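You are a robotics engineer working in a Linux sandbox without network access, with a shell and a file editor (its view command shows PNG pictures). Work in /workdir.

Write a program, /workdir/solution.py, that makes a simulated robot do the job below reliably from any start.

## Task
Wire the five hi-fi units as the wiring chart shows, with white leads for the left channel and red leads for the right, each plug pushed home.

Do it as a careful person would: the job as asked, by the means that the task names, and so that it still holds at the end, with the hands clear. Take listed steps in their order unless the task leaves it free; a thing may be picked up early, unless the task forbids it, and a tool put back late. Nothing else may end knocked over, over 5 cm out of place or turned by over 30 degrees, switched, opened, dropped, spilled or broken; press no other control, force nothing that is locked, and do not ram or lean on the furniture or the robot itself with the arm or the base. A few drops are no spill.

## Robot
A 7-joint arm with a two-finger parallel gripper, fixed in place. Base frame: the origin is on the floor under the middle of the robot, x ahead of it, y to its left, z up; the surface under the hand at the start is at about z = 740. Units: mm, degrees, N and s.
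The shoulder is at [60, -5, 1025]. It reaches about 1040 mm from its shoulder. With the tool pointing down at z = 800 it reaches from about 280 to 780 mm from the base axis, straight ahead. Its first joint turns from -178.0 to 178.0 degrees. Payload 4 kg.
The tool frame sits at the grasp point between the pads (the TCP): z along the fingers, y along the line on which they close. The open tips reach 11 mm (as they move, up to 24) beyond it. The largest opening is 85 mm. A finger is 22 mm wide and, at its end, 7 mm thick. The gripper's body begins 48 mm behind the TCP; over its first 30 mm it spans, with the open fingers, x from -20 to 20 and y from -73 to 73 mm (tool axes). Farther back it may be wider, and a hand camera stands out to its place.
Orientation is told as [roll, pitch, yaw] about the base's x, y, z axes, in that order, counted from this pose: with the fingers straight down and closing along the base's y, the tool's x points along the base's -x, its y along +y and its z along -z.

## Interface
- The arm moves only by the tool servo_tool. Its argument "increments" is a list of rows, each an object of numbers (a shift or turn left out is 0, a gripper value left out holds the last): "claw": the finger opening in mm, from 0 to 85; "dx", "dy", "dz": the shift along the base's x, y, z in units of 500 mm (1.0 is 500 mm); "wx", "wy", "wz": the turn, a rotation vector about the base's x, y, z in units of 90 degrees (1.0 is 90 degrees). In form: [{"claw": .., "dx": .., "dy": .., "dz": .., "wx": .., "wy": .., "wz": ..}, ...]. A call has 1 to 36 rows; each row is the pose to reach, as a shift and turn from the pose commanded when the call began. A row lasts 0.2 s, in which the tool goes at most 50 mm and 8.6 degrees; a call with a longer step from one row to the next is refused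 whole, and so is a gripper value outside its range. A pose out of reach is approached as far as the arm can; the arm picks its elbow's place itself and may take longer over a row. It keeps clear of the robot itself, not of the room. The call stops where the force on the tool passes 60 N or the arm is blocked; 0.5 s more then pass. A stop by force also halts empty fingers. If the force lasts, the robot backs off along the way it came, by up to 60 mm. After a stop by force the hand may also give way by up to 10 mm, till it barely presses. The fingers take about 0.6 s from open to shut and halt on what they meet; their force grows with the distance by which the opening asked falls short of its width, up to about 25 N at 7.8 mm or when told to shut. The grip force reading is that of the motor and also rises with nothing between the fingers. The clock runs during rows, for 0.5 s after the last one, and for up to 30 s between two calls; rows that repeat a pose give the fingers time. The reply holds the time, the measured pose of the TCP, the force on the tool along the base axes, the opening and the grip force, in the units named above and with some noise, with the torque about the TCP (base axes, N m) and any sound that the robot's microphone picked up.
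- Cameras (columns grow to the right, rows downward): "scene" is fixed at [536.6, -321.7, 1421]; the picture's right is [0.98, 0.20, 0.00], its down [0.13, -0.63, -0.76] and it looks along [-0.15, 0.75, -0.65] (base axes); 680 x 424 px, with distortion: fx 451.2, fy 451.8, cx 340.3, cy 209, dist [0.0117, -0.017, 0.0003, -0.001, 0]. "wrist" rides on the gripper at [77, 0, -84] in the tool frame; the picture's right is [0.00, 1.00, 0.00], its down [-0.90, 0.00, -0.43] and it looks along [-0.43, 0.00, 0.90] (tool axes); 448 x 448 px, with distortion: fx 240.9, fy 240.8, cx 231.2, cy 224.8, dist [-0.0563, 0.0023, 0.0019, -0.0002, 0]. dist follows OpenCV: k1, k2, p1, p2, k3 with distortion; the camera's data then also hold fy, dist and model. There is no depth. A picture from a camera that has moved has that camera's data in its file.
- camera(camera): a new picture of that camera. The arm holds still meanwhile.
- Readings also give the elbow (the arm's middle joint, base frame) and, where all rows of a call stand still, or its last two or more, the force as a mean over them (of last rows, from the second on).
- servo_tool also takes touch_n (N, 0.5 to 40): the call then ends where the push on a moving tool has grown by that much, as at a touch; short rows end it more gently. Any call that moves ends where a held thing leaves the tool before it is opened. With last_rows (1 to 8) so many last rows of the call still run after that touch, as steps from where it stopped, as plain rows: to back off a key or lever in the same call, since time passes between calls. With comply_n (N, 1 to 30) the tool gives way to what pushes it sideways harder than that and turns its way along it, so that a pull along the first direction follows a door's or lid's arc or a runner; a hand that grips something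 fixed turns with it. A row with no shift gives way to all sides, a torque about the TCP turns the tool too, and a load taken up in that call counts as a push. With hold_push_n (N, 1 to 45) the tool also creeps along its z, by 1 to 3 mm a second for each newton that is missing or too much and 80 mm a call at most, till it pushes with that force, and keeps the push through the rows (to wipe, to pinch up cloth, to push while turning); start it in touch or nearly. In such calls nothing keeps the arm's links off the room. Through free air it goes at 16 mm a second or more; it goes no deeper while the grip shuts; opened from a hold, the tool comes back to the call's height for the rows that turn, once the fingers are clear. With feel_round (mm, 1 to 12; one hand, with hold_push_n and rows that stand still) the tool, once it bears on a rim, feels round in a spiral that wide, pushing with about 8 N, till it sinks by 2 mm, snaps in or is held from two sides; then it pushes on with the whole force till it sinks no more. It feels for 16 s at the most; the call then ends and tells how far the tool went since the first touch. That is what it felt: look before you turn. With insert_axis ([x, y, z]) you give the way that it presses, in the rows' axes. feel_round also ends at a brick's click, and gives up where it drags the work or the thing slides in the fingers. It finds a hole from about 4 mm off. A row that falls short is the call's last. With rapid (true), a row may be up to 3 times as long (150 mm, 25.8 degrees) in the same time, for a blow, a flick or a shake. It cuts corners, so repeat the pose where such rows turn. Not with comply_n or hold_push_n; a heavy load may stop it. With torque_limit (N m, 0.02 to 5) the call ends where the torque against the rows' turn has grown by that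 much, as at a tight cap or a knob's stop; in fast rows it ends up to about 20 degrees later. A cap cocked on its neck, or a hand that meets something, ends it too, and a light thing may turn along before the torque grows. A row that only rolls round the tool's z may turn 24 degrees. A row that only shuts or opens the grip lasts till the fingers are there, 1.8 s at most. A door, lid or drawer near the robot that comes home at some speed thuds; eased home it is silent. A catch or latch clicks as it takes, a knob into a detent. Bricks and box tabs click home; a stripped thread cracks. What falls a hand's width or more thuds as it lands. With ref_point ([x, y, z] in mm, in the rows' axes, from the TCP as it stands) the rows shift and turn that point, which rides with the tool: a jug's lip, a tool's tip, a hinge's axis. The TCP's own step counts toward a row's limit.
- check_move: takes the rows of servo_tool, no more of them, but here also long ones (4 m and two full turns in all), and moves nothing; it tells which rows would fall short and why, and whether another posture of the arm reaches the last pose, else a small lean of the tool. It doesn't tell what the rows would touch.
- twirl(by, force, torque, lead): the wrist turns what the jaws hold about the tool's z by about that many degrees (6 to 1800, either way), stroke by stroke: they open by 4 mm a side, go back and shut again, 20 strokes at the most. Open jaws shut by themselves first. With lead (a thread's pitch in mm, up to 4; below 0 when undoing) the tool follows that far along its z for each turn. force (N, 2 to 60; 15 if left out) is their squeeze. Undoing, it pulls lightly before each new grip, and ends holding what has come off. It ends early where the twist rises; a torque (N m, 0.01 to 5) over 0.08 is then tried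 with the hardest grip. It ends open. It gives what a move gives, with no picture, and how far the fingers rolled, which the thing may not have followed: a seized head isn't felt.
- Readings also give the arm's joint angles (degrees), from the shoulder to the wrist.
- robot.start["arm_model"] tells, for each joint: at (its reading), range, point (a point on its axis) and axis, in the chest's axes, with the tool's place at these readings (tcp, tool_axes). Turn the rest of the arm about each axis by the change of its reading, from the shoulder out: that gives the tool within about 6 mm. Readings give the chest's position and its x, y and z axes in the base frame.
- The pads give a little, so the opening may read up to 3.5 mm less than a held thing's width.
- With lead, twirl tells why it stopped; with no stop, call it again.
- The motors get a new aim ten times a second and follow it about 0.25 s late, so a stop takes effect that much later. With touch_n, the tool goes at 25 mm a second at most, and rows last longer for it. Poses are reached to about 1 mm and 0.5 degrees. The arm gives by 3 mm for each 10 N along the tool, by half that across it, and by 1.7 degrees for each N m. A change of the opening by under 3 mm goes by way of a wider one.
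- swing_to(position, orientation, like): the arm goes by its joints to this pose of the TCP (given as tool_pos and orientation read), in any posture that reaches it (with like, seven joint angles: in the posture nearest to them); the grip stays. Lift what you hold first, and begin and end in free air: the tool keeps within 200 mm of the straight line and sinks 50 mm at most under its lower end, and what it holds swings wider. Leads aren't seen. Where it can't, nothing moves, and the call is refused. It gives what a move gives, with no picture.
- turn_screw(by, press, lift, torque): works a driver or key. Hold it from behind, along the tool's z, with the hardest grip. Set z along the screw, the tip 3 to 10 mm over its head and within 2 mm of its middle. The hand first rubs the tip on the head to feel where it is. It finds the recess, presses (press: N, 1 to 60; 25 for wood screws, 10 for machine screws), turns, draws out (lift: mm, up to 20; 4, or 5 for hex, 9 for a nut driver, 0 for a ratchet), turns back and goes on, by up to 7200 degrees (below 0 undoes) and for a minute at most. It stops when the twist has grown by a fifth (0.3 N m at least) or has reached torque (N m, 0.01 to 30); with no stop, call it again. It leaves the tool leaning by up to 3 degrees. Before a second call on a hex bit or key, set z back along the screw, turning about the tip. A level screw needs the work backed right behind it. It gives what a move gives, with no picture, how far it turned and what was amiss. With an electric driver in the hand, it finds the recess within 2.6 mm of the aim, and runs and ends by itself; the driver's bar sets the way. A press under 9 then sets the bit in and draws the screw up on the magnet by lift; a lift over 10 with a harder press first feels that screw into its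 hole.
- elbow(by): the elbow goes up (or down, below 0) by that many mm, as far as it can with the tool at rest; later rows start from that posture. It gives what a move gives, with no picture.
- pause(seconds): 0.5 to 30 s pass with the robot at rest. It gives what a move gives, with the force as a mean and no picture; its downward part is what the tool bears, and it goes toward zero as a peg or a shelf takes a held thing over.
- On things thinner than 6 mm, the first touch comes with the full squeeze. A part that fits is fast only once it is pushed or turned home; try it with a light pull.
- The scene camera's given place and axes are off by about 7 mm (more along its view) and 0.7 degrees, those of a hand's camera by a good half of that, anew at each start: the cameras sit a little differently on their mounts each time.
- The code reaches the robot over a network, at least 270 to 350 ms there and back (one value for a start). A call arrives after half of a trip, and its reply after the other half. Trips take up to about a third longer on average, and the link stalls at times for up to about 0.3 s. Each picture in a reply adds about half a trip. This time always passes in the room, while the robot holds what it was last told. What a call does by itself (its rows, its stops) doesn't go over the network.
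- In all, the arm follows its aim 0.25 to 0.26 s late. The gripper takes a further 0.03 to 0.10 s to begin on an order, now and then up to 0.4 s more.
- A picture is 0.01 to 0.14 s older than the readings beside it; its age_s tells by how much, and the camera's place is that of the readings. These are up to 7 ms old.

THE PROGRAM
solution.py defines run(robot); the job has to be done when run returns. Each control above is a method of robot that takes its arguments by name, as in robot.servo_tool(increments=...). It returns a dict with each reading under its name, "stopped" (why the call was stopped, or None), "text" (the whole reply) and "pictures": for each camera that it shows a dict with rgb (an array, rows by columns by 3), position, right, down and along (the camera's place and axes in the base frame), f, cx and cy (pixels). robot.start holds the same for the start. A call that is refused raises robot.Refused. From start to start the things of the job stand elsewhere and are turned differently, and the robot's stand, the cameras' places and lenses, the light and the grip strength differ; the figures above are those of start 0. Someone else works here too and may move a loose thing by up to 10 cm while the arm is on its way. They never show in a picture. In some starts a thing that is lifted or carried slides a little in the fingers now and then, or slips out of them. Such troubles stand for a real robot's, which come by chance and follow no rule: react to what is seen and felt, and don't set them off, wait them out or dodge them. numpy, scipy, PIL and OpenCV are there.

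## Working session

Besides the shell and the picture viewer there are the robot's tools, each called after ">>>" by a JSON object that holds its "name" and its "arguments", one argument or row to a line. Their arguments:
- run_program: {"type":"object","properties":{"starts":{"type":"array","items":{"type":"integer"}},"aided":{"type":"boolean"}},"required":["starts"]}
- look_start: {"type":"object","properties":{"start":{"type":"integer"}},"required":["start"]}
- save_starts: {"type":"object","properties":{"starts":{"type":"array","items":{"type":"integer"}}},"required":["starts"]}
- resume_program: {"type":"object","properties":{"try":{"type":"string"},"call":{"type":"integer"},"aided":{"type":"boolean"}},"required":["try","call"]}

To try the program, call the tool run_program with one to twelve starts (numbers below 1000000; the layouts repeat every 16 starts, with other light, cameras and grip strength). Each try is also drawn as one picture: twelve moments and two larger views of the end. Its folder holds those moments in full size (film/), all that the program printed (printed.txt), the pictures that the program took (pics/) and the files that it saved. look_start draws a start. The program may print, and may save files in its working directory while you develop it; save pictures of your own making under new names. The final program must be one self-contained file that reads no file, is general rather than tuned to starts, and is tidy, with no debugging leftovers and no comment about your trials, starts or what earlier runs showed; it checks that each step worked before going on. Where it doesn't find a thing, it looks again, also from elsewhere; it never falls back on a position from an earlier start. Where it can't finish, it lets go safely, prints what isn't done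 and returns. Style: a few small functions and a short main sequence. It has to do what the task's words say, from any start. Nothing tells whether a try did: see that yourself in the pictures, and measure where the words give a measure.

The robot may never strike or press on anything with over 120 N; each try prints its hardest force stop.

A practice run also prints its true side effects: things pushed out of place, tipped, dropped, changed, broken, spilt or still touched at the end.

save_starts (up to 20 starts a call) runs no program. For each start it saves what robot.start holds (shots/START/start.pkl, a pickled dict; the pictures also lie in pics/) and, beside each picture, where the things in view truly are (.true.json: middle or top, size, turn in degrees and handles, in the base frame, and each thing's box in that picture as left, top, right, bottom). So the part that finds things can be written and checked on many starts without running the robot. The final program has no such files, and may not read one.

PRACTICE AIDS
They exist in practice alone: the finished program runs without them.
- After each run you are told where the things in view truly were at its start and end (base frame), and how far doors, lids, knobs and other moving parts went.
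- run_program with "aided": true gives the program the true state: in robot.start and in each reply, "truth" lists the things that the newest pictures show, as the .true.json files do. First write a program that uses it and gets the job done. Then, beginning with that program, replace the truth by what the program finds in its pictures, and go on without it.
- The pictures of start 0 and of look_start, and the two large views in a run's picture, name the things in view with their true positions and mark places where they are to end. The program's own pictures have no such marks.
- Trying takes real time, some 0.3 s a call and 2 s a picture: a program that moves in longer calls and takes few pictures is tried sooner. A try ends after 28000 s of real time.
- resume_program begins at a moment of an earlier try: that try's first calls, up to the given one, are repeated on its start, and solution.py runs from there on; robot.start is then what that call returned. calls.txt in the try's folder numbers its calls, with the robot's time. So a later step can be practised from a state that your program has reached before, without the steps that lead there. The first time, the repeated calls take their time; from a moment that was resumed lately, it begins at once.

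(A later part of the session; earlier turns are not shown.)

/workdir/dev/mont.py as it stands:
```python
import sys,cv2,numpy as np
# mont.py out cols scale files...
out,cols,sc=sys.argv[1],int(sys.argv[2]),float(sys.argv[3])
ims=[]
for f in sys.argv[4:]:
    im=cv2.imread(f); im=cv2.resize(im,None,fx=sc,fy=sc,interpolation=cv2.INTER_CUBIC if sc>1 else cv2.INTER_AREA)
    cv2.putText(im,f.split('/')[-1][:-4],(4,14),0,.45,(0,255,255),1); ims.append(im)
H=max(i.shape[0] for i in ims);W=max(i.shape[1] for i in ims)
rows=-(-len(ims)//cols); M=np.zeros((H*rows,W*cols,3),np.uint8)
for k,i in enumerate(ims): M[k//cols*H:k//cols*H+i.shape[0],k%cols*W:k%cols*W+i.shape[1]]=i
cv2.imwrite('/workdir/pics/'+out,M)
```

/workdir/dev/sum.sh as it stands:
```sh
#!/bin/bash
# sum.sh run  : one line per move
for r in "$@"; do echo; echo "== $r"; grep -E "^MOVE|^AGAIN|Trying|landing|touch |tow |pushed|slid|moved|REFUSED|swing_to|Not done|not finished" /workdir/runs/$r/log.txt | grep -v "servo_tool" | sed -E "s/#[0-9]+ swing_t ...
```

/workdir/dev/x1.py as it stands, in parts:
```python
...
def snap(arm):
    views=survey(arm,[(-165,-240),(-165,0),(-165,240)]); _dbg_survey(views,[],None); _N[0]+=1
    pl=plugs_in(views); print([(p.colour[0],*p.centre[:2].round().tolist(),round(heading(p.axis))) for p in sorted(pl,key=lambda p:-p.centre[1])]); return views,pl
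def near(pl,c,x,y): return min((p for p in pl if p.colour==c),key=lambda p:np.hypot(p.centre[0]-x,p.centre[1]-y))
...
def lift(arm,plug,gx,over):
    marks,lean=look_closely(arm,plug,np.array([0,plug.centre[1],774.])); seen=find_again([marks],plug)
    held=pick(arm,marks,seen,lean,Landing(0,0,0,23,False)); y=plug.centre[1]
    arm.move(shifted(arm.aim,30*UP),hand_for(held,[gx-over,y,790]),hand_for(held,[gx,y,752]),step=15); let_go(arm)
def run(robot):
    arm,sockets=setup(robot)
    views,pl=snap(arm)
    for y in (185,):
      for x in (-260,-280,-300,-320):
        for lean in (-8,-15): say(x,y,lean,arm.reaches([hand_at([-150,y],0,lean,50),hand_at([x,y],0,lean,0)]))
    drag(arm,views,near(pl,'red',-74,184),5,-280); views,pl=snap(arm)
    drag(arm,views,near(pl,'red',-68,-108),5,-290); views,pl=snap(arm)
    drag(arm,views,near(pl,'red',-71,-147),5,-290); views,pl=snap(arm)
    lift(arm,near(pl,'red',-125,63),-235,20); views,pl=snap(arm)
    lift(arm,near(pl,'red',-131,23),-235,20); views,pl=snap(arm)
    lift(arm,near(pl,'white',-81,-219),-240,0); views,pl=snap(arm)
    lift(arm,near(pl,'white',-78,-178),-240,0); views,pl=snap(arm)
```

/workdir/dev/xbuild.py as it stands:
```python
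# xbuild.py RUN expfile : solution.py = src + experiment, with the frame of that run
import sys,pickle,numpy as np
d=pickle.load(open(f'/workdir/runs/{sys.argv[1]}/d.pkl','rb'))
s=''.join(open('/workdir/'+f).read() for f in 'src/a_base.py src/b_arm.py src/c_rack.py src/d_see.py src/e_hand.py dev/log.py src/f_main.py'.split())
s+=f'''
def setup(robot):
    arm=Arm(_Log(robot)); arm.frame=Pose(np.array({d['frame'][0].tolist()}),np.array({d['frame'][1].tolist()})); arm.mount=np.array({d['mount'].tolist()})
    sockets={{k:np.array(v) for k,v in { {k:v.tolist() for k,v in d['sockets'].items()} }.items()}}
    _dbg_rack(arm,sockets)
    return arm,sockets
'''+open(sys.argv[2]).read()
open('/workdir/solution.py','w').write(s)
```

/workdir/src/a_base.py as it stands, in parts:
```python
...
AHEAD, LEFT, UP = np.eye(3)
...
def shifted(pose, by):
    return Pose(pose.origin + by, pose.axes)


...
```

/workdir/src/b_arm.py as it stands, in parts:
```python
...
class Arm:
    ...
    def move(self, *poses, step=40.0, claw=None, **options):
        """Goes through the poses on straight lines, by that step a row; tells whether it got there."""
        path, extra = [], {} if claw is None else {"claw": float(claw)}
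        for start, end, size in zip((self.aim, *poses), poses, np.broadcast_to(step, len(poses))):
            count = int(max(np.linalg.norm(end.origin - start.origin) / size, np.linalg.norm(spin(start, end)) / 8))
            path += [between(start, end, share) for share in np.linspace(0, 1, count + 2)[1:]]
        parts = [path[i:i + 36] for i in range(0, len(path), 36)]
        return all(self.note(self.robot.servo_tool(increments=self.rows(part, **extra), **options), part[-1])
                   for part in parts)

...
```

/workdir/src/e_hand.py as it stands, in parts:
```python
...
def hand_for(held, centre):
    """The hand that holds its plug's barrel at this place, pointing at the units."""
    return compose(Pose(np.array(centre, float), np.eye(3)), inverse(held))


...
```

View /workdir/pics/m.png

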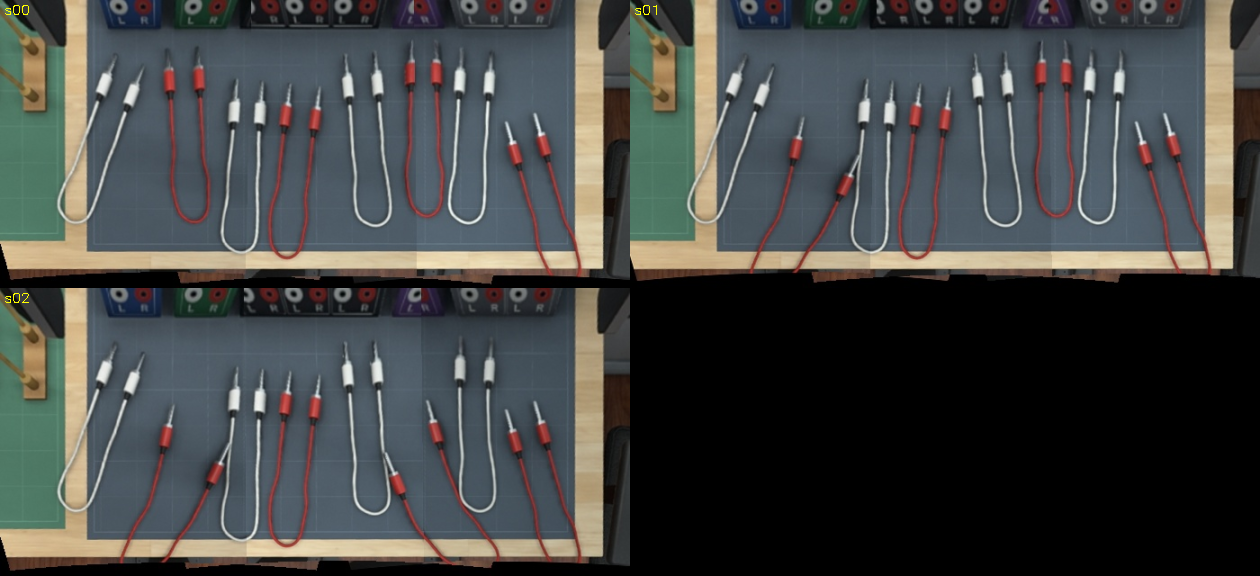

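```bash
cd /workdir && dev/sum.sh 013_start7 | cut -c1-260 | grep -E "tow"; python3 - <<'E'
s=open('dev/x1.py').read()
s=s[:s.index('def run')]+'''
def run(robot):
    arm,sockets=setup(robot)
    views,pl=snap(arm)
    lift(arm,near(pl,'red',-74,184),-225,0); views,pl=snap(arm)
    lift(arm,near(pl,'red',-68,-108),-235,0); views,pl=snap(arm)
    lift(arm,near(pl,'red',-170,-160),-235,0); views,pl=snap(arm)
    lift(arm,near(pl,'white',-81,-219),-260,0); views,pl=snap(arm)
    lift(arm,near(pl,'white',-190,-178),-260,0); views,pl=snap(arm)
    lift(arm,near(pl,'red',-131,23),-240,0); views,pl=snap(arm)
    arm.robot.pause(seconds=20); snap(arm)
'''
s=s.replace("arm.move(shifted(arm.aim,30*UP),hand_for(held,[gx-over,y,790]),hand_for(held,[gx,y,752]),step=15)","arm.move(shifted(arm.aim,5*UP),hand_for(held,[gx,y,752]),hand_for(held,[gx,y,748]),step=15)")
open('dev/x1.py','w').write(s)
E
python3 dev/xbuild.py 014_start7 dev/x1.py && python3 -c "import solution"
```

```text
 4 t 278.9 red [-1 56] -6 0.7 selIN 1 76 tow 0.48 [-74 88 743] -5 [-213 58 743] touch 0.0 
 5 t 311.9 red [-1 57] -6 0.68 selIN 1 76 tow 0.66 [-96 91 743] -1 [-233 58 743] touch 0.2 
 6 t 342.2 red [-2 57] -6 0.68 selIN 1 76 tow 0.9 [-151 90 743] 2 [-288 60 743] touch 0.5 
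 7 t 374.2 red [-2 57] -6 0.7 selIN 1 76 tow 0.81 [-128 94 743] 8 [-268 59 743] touch 0.2 
 8 t 404.3 red [-2 57] -6 0.69 selIN 1 76 tow 0.96 [-173 95 743] -4 [-300 60 743] touch 0.3 
 13 t 646.1 white [0 -119] -2 0.83 booIN -106 tow 0.59 [-179 -207 743] -39 [-300 -118 743] touch 0.5 
 14 t 680.0 white [0 -119] -3 0.83 booIN -106 tow 0.6 [-190 -177 743] 82 [-300 -117 743] touch 0.4 
 15 t 713.8 white [1 -119] -3 0.84 booIN -106 tow 1.43 [-59 -22 743] -4 [-300 -117 743] touch 0.2 moved white [-82 -63] [1 -89] 3 0.75 moved white [-86 -23] [0 191] -2 0.8 
 16 t 755.3 white [-0 -118] 0 0.85 booIN -106 tow 1.0 [-131 -129 743] 24 [-263 -118 743] touch 0.5 
 17 t 785.1 white [0 -120] -1 0.83 booIN -106 tow 1.27 [-170 -149 743] 38 [-300 -119 743] touch 3.5 Trying again: the fingers came down on something 
```

>>> {"name": "resume_program", "arguments": {
  "try": "014_start7",
  "call": 47
}}

```text
start 7: the program ran to its end; ended at 315 s after 127 calls; force stops 0; side effects: none; picture: runs/017_start7/film.png
truly, at the start (base frame, mm): white jack lead middle [309.0, -76.0, 743.0]; white jack plug middle [433.0, -64.0, 747.0], turned 87.0 degrees; white jack plug middle [430.0, -104.0, 747.0], turned 87.0 degrees; red jack lead middle [303.0, -144.0, 743.0]; red jack plug middle [427.0, -140.0, 747.0], turned 83.0 degrees; red jack plug middle [422.0, -180.0, 747.0], turned 83.0 degrees; white jack lead middle [347.0, 135.0, 743.0]; white jack plug middle [469.0, 110.0, 747.0], turned 69.0 degrees; white jack plug middle [455.0, 72.0, 747.0], turned 69.0 degrees; red jack lead middle [353.0, -3.0, 743.0]; red jack plug middle [474.0, 25.0, 747.0], turned 94.0 degrees; red jack plug middle [477.0, -15.0, 747.0], turned 94.0 degrees; white jack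 lead middle [345.0, -254.0, 743.0]; white jack plug middle [466.0, -222.0, 747.0], turned 95.0 degrees; white jack plug middle [470.0, -262.0, 747.0], turned 95.0 degrees; red jack lead middle [361.0, -330.0, 743.0]
truly, at the end (base frame, mm): white jack lead middle [310.0, -65.0, 743.0]; white jack plug middle [433.0, -64.0, 747.0], turned 85.0 degrees; white jack plug middle [428.0, -104.0, 747.0], turned 82.0 degrees; red jack lead middle [233.0, -110.0, 742.0]; red jack plug middle [368.0, -138.0, 747.0], turned 71.0 degrees; red jack plug middle [318.0, -184.0, 747.0], turned 74.0 degrees; white jack lead middle [347.0, 135.0, 743.0]; white jack plug middle [469.0, 110.0, 747.0], turned 69.0 degrees; white jack plug middle [455.0, 72.0, 747.0], turned 69.0 degrees; red jack lead middle [261.0, 59.0, 743.0]; red jack plug middle [394.0, 25.0, 747.0], turned 70.0 degrees; red jack plug middle [337.0, -30.0, 747.0], turned 61.0 degrees; white jack lead middle [345.0, -254.0, 743.0]; white jack plug middle [466.0, -222.0, 747.0], turned 95.0 degrees; white jack plug middle [470.0, -262.0, 747.0], turned 95.0 degrees; red jack lead middle [210.0, -307.0, 741.0]
```

```bash
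cd /workdir && r=runs/017_start7; python3 dev/mont.py m.png 2 0.9 $r/s0[1-6].jpg; grep "^\[(" $r/log.txt | tail -2
```

```text
[('w', -81.0, 316.0, -21), ('w', -96.0, 278.0, -23), ('r', -158.0, 230.0, -21), ('r', -214.0, 177.0, -29), ('w', -118.0, 137.0, -6), ('w', -123.0, 100.0, -7), ('r', -183.0, 68.0, -18), ('r', -234.0, 21.0, -15), ('w', -85.0, -23.0, 4), ('w', -82.0, -63.0, 4), ('r', -217.0, -92.0, 24), ('r', -229.0, -137.0, -10), ('w', -260.0, -182.0, 0), ('w', -240.0, -244.0, -6), ('r', -175.0, -256.0, 18), ('r', -165.0, -294.0, 17)]
[('w', -81.0, 317.0, -21), ('w', -96.0, 279.0, -22), ('r', -158.0, 230.0, -21), ('r', -214.0, 177.0, -28), ('w', -118.0, 140.0, -4), ('w', -122.0, 100.0, -9), ('r', -183.0, 68.0, -20), ('r', -234.0, 21.0, -17), ('w', -85.0, -23.0, 6), ('w', -81.0, -63.0, 3), ('r', -216.0, -91.0, 23), ('r', -228.0, -136.0, -10), ('w', -260.0, -182.0, 0), ('w', -240.0, -243.0, -6), ('r', -175.0, -256.0, 15), ('r', -164.0, -294.0, 17)]
```

View /workdir/pics/m.png

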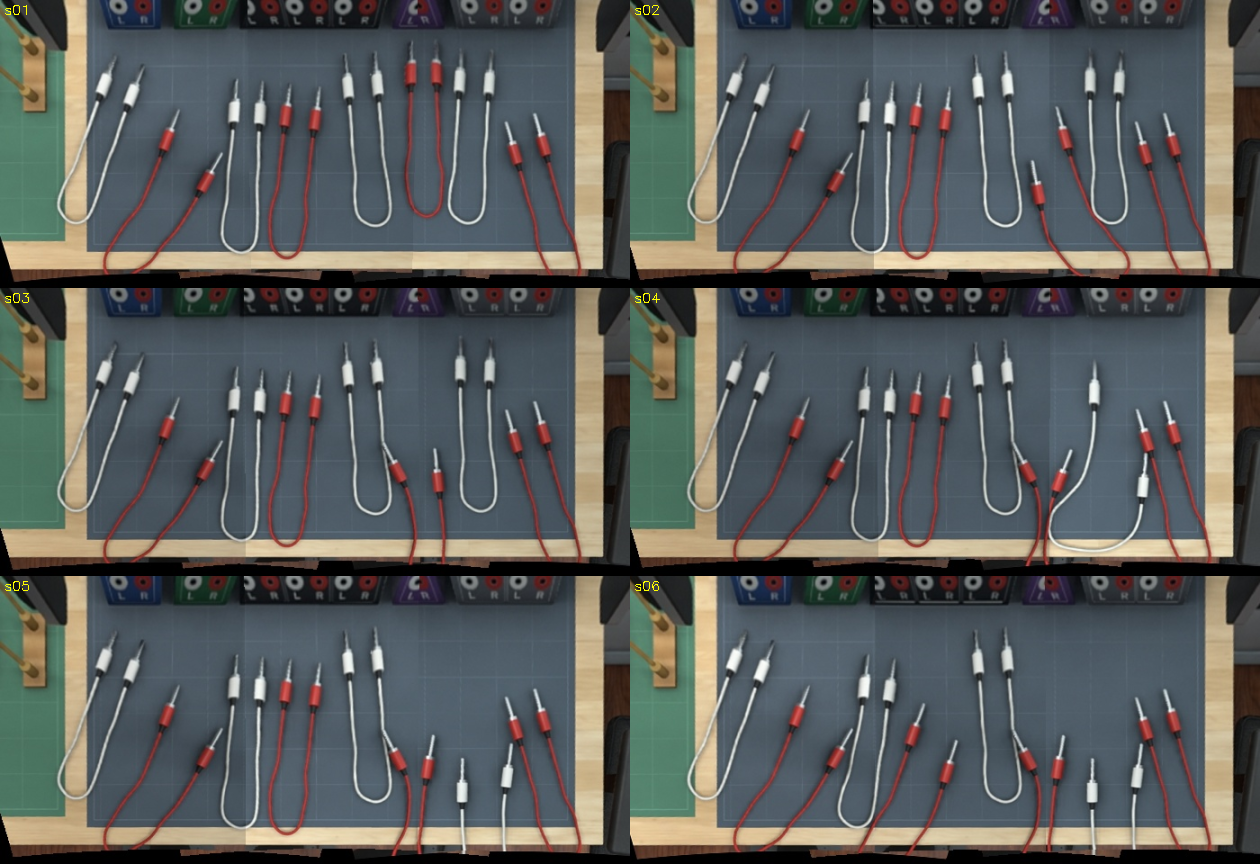

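```bash
cd /workdir && sed -n '/^MOVE 24/,$p' runs/014_start10/log.txt | grep -v pic | sed -E 's/q \[[^]]*\]//; s/servo_tool//' | cut -c1-170 | head -40; ls runs/014_start10/film runs/014_start10/pics | tail -8
```

```text
MOVE 24 t 1094.7 white [-45.  82.] 15 0.51 ('selector', 'IN 1', 'white') 108
  #630  t=1101 [481.2, 388.0, 870.2] [-0.2, -0.1, 59.7] F [1.3, -0.1, -0.1] gap 23.6  
   landing [1.98, -7.0, -2.0, 23.0, 1.0]
  #632  t=1104 [459.7, 354.5, 803.7] [-0.1, -10.1, 59.9] F [0.5, 0.4, -0.2] gap 22.9  
  #633  t=1108 [465.5, 360.6, 765.5] [-0.1, -10.1, 59.9] F [-0.3, -0.1, 1.0] gap 22.9  stopped in row 15: the force on the tool changed by as much as was asked; the comma
   touch 0.1 [ 0.2 -0.3  0. ]
  #634  t=1109 [461.4, 360.4, 765.7] [-0.2, -10.1, 59.9] F [-0.3, -0.2, -0.4] gap 23.6  
  #635  t=1111 [461.9, 360.2, 766.0] [0.1, -9.8, 60.3] F [-0.01, -1.17, 0.29] gap 14.3  
  #636  t=1113 [450.3, 342.9, 774.5] [-0.2, -9.7, 60.3] F [-0.6, 3.8, -2.2] gap 14.3  stopped in row 8: the force on the tool changed by as much as was asked; the command
  #637  t=1115 [439.1, 358.0, 803.8] [3.0, -9.5, 46.3] F [31.4, 12.7, -39.8] gap 14.3  
  #638  t=1117 [446.6, 350.3, 803.7] [-0.7, -8.4, 59.9] F [4.9, 25.9, -37.2] gap 14.3  
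  #639  t=1119 [446.6, 351.1, 793.7] [-1.5, -8.3, 59.6] F [2.8, 9.3, -12.1] gap 14.3  stopped in row 5: the force on the tool changed by as much as was asked; the command
Trying again: the lead is caught.
  #640  t=1122 [446.8, 353.3, 788.2] [-1.8, -7.4, 59.4] F [1.25, 2.63, -0.81] gap 25.2  
  #641  t=1124 [447.1, 354.0, 790.1] [-1.5, -7.6, 59.6] F [1.3, 3.4, -4.7] gap 25.2  stopped in row 2: the force on the tool changed by as much as was asked; the commande
  #642  t=1125 [433.1, 367.5, 789.6] [-1.1, -7.6, 59.6] F [5.9, -0.3, -5.4] gap 45.8  
  #643  t=1127 [433.9, 367.7, 791.3] [-0.6, -7.3, 59.5] F [2.2, -0.2, -5.8] gap 45.0  stopped in row 3: the force on the tool changed by as much as was asked; the command
  #644  t=1128 [448.1, 355.2, 791.5] [-2.0, -7.0, 59.3] F [-0.6, 10.6, -9.6] gap 43.9  
  #645  t=1130 [447.6, 359.0, 793.1] [-2.6, -6.6, 59.2] F [1.1, 5.7, -7.6] gap 44.2  stopped in row 3: the force on the tool changed by as much as was asked; the commande
  #646  t=1131 [436.2, 369.8, 793.2] [-1.9, -6.9, 59.1] F [9.1, -2.4, -0.9] gap 45.8  
  #647  t=1132 [435.5, 369.3, 793.9] [-1.4, -6.6, 59.2] F [2.6, -0.5, -5.8] gap 45.0  stopped in row 3: the force on the tool changed by as much as was asked; the command
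  #648  t=1134 [449.5, 357.5, 793.5] [-2.7, -6.4, 59.0] F [-1.7, 6.5, -8.0] gap 44.5  
  #650  t=1136 [425.4, 372.8, 792.0] [1.9, -1.6, 54.9] F [11.1, 1.6, -13.6] gap 80.7  stops so far: 1, the hardest at 67 N | stopped in row 4: the force on the tool passe
Trying again: the arm was stopped on its way.
  #651  t=1138 [425.6, 372.5, 791.3] [1.8, -1.7, 54.8] F [10.28, 1.17, -12.62] gap 80.7  stops so far: 1, the hardest at 67 N
  #652  t=1139 [428.0, 371.9, 790.1] [2.1, -1.2, 55.0] F [6.2, 2.3, -8.8] gap 80.7  stops so far: 1, the hardest at 67 N | stopped in row 3: the force on the tool changed
  #653  t=1140 [442.4, 357.6, 792.6] [0.5, -1.3, 54.8] F [-0.2, 6.4, -6.8] gap 43.2  stops so far: 1, the hardest at 67 N
  #654  t=1142 [443.6, 357.9, 794.1] [0.2, -1.0, 54.5] F [0.6, 5.4, -8.2] gap 43.2  stops so far: 1, the hardest at 67 N | stopped in row 3: the force on the tool changed
  #655  t=1143 [432.7, 369.6, 793.6] [1.9, -1.7, 54.9] F [10.9, -2.0, -8.6] gap 44.8  stops so far: 1, the hardest at 67 N
  #656  t=1145 [435.0, 368.3, 793.9] [2.1, -1.4, 54.9] F [5.4, 0.4, -7.4] gap 44.1  stops so far: 1, the hardest at 67 N | stopped in row 3: the force on the tool changed
  #657  t=1146 [446.9, 355.0, 793.7] [0.6, -1.1, 54.7] F [-2.9, 8.4, -8.8] gap 42.5  stops so far: 1, the hardest at 67 N
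  #658  t=1148 [447.1, 357.2, 795.3] [-0.6, -0.6, 54.6] F [0.5, 4.9, -7.9] gap 43.1  stops so far: 1, the hardest at 67 N | stopped in row 3: the force on the tool change
  #659  t=1149 [435.7, 369.6, 795.6] [0.6, -0.9, 54.6] F [10.0, -1.7, -9.0] gap 45.0  stops so far: 1, the hardest at 67 N
  #661  t=1152 [419.6, 378.7, 792.8] [3.0, 1.9, 52.7] F [10.4, 1.2, -8.7] gap 84.1  stops so far: 2, the hardest at 67 N | stopped in row 3: the force on the tool passed 
Trying again: the arm was stopped on its way.
  #662  t=1154 [424.2, 378.5, 788.5] [3.2, 2.0, 52.9] F [1.82, 0.31, -3.73] gap 83.6  stops so far: 2, the hardest at 67 N
  #663  t=1156 [423.3, 378.0, 789.5] [3.0, 2.4, 52.7] F [3.4, 0.8, -5.3] gap 83.6  stops so far: 2, the hardest at 67 N | stopped in row 2: the force on the tool changed 
  #664  t=1157 [440.1, 360.8, 791.2] [2.1, 2.2, 52.3] F [0.5, 1.9, -0.7] gap 35.6  stops so far: 2, the hardest at 67 N
  #665  t=1159 [439.6, 362.3, 792.3] [1.8, 2.4, 52.3] F [0.0, 2.2, -4.1] gap 45.1  stops so far: 2, the hardest at 67 N | stopped in row 3: the force on the tool changed 
  #666  t=1160 [427.5, 375.4, 790.7] [3.1, 2.1, 52.2] F [8.2, -1.5, -4.2] gap 46.4  stops so far: 2, the hardest at 67 N
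678_wrist.json
678_wrist.png
681_wrist.json
681_wrist.png
684_wrist.json
684_wrist.png
687_wrist.json
687_wrist.png
```

```bash
cd /workdir && python3 dev/mont.py m.png 2 1.3 runs/014_start10/pics/687_wrist.png runs/014_start10/pics/684_wrist.png; ls runs/014_start10/film
```

```text
00_0s.png
01_46s.png
02_88s.png
03_148s.png
04_211s.png
05_296s.png
06_411s.png
07_567s.png
08_743s.png
09_921s.png
10_1076s.png
11_1211s.png
```

View /workdir/runs/014_start10/film.png

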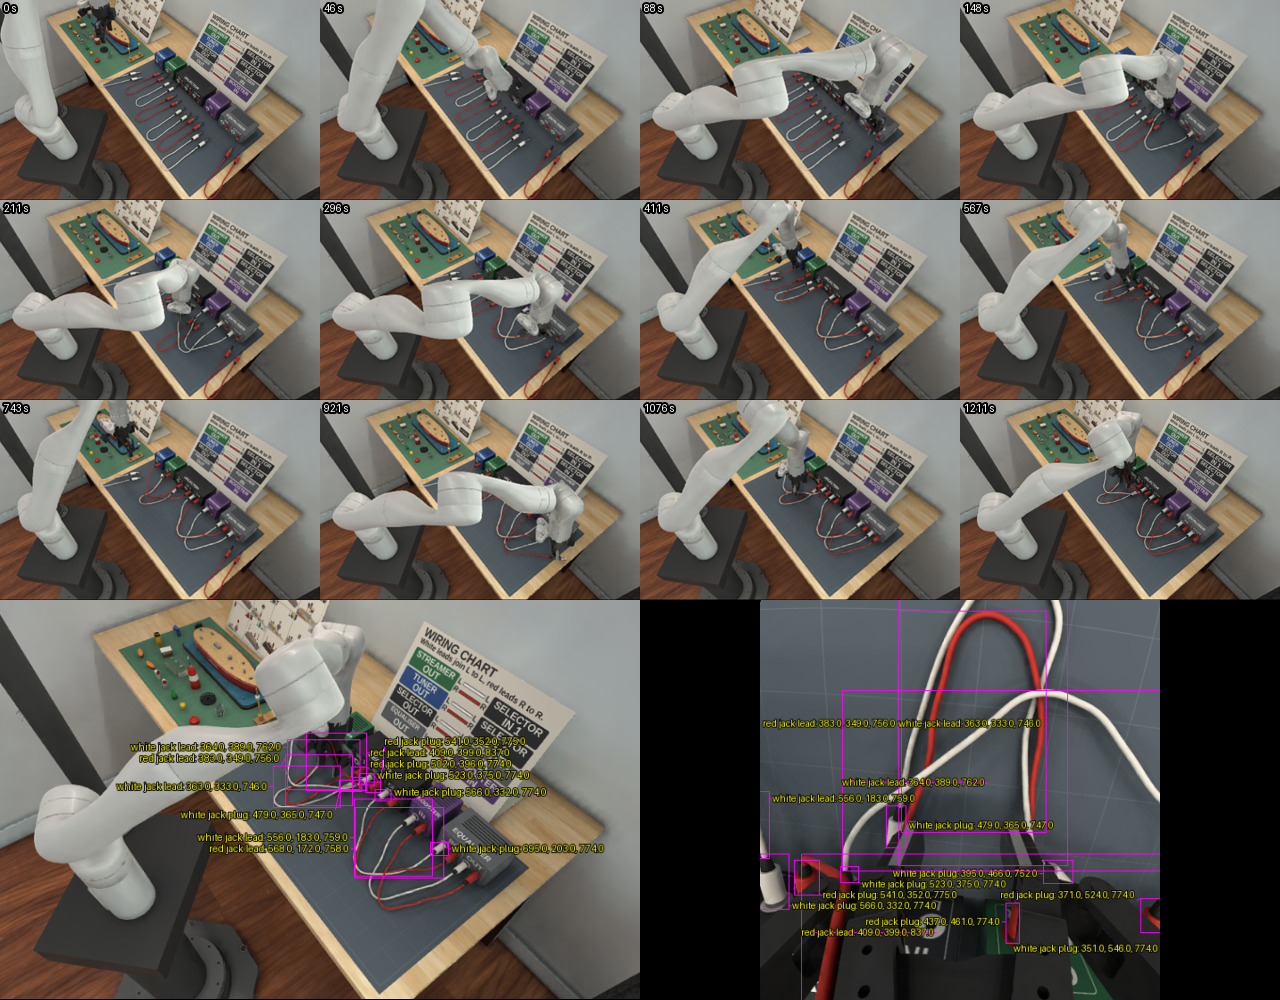

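```bash
cd /workdir && grep -h "servo_tool" runs/*/log.txt | grep -oE "q \[[^]]*\] .*" | sed -E 's/q \[[^]]*\] //; s/[0-9.]+/N/g' | cut -c1-150 | sort | uniq -c | sort -rn | head -20; cat dev/t_land.py
```

```text
   3730 
    414 stopped in row N: the force on the tool changed by as much as was asked; the commanded pose now lies on the row's line, as far along as the tool got
    114 heard: snap | stopped in row N: the force on the tool changed by as much as was asked; the commanded pose now lies on the row's line, as far along as 
     25 stops so far: N, the hardest at N N
     20 stops so far: N, the hardest at N N | stopped in row N: the force on the tool changed by as much as was asked; the commanded pose now lies on the row'
     18 heard: snap
      3 stops so far: N, the hardest at N N | stopped in row N: the arm was blocked; the commanded pose is now the measured one
      2 stops so far: N, the hardest at N N | stopped in row N: the force on the tool passed its limit at N N (the readings are from after the stop); the comm
      1 heard: thud, thud
      1 heard: thud | stopped in row N: the held thing left the tool; the commanded pose is now the measured one
# replays the landing planner on the close looks of runs
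import sys,pickle,re,glob,os; sys.path.insert(0,'/workdir/dev'); os.chdir('/tmp')
import lib
exec(''.join(open('/workdir/src/'+f).read() for f in ('a_base.py','c_rack.py','d_see.py','e_hand.py')))
ims=[]; say=print
def print(*a): pass
def _dbg_land(marks,places,foreign,own,best):
    im=cv2.remap(marks.picture['rgb'],marks.project(places).astype(np.float32),None,cv2.INTER_CUBIC); im[...,2]=np.maximum(im[...,2]*(1-foreign),0); im[...,1]=np.maximum(im[...,1],foreign*160)
    im=cv2.resize(im,None,fx=1.5,fy=1.5,interpolation=cv2.INTER_CUBIC); _,a,b,o=best
    for s in (-1,1):
        c=b+40.5+s*(o/2+3.5); cv2.rectangle(im,(int(1.5*(c-3.5)),int(1.5*(a+90.5-11))),(int(1.5*(c+3.5)),int(1.5*(a+90.5+11))),(0,255,0),1)
    im=im[::-1,::-1].copy(); cv2.putText(im,'%s %.2f'%(tag,best[0]),(2,12),0,.42,(0,255,255),1)
    if best[0]>float(sys.argv[1]): ims.append(im)
for run in sys.argv[2:]:
    D=pickle.load(open(f'/workdir/runs/{run}/d.pkl','rb')); log=open(f'/workdir/runs/{run}/log.txt').read()
    N=[int(x) for x in re.findall(r'#(\d+) pic',log)]; P=sorted(glob.glob(f'/workdir/runs/{run}/pics/*wrist.png'),key=lambda f:int(f.split('/')[-1].split('_')[0])); F=dict(zip(N,P[len(P)-len(N):]))
    for blk in log.split('MOVE ')[1:]:
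        m=re.search(r'#(\d+) pic\n   landing',blk)
        if not m: continue
        h=re.match(r'(\d+) (?:t \S+ )?(\w+) \[\s*(\S+)\s+(\S+)\s*\] (\S+)',blk); tag=run.split('start')[1]+'/'+h[1]
        marks=marked(View(lib.loadpic(F[int(m[1])]),Pose(*D['frame']),D['mount']))
        plug=find_again([marks],Plug(h[2],np.array([float(h[3]),float(h[4]),747]),turn(float(h[5]))[:,0]))
        S=[s for s in D['survey'] if s['att']==int(h[1])]
        taken=[D['sockets'][e]+HOME*AHEAD for l in S[0]['leads'] for e in l[3]] if S else []
        others=[p for p in find_plugs(marks,taken) if np.linalg.norm(p.centre-plug.centre)>11]
        plan_landing(marks,plug,10,others+[Plug(None,x,AHEAD) for x in taken],[])
say(len(ims)); ims=ims[:36]; C=min(12,len(ims)); ims+=[0*ims[0]]*(-len(ims)%C)
lib.save('m.png',np.vstack([np.hstack(ims[i:i+C]) for i in range(0,len(ims),C)]))
```

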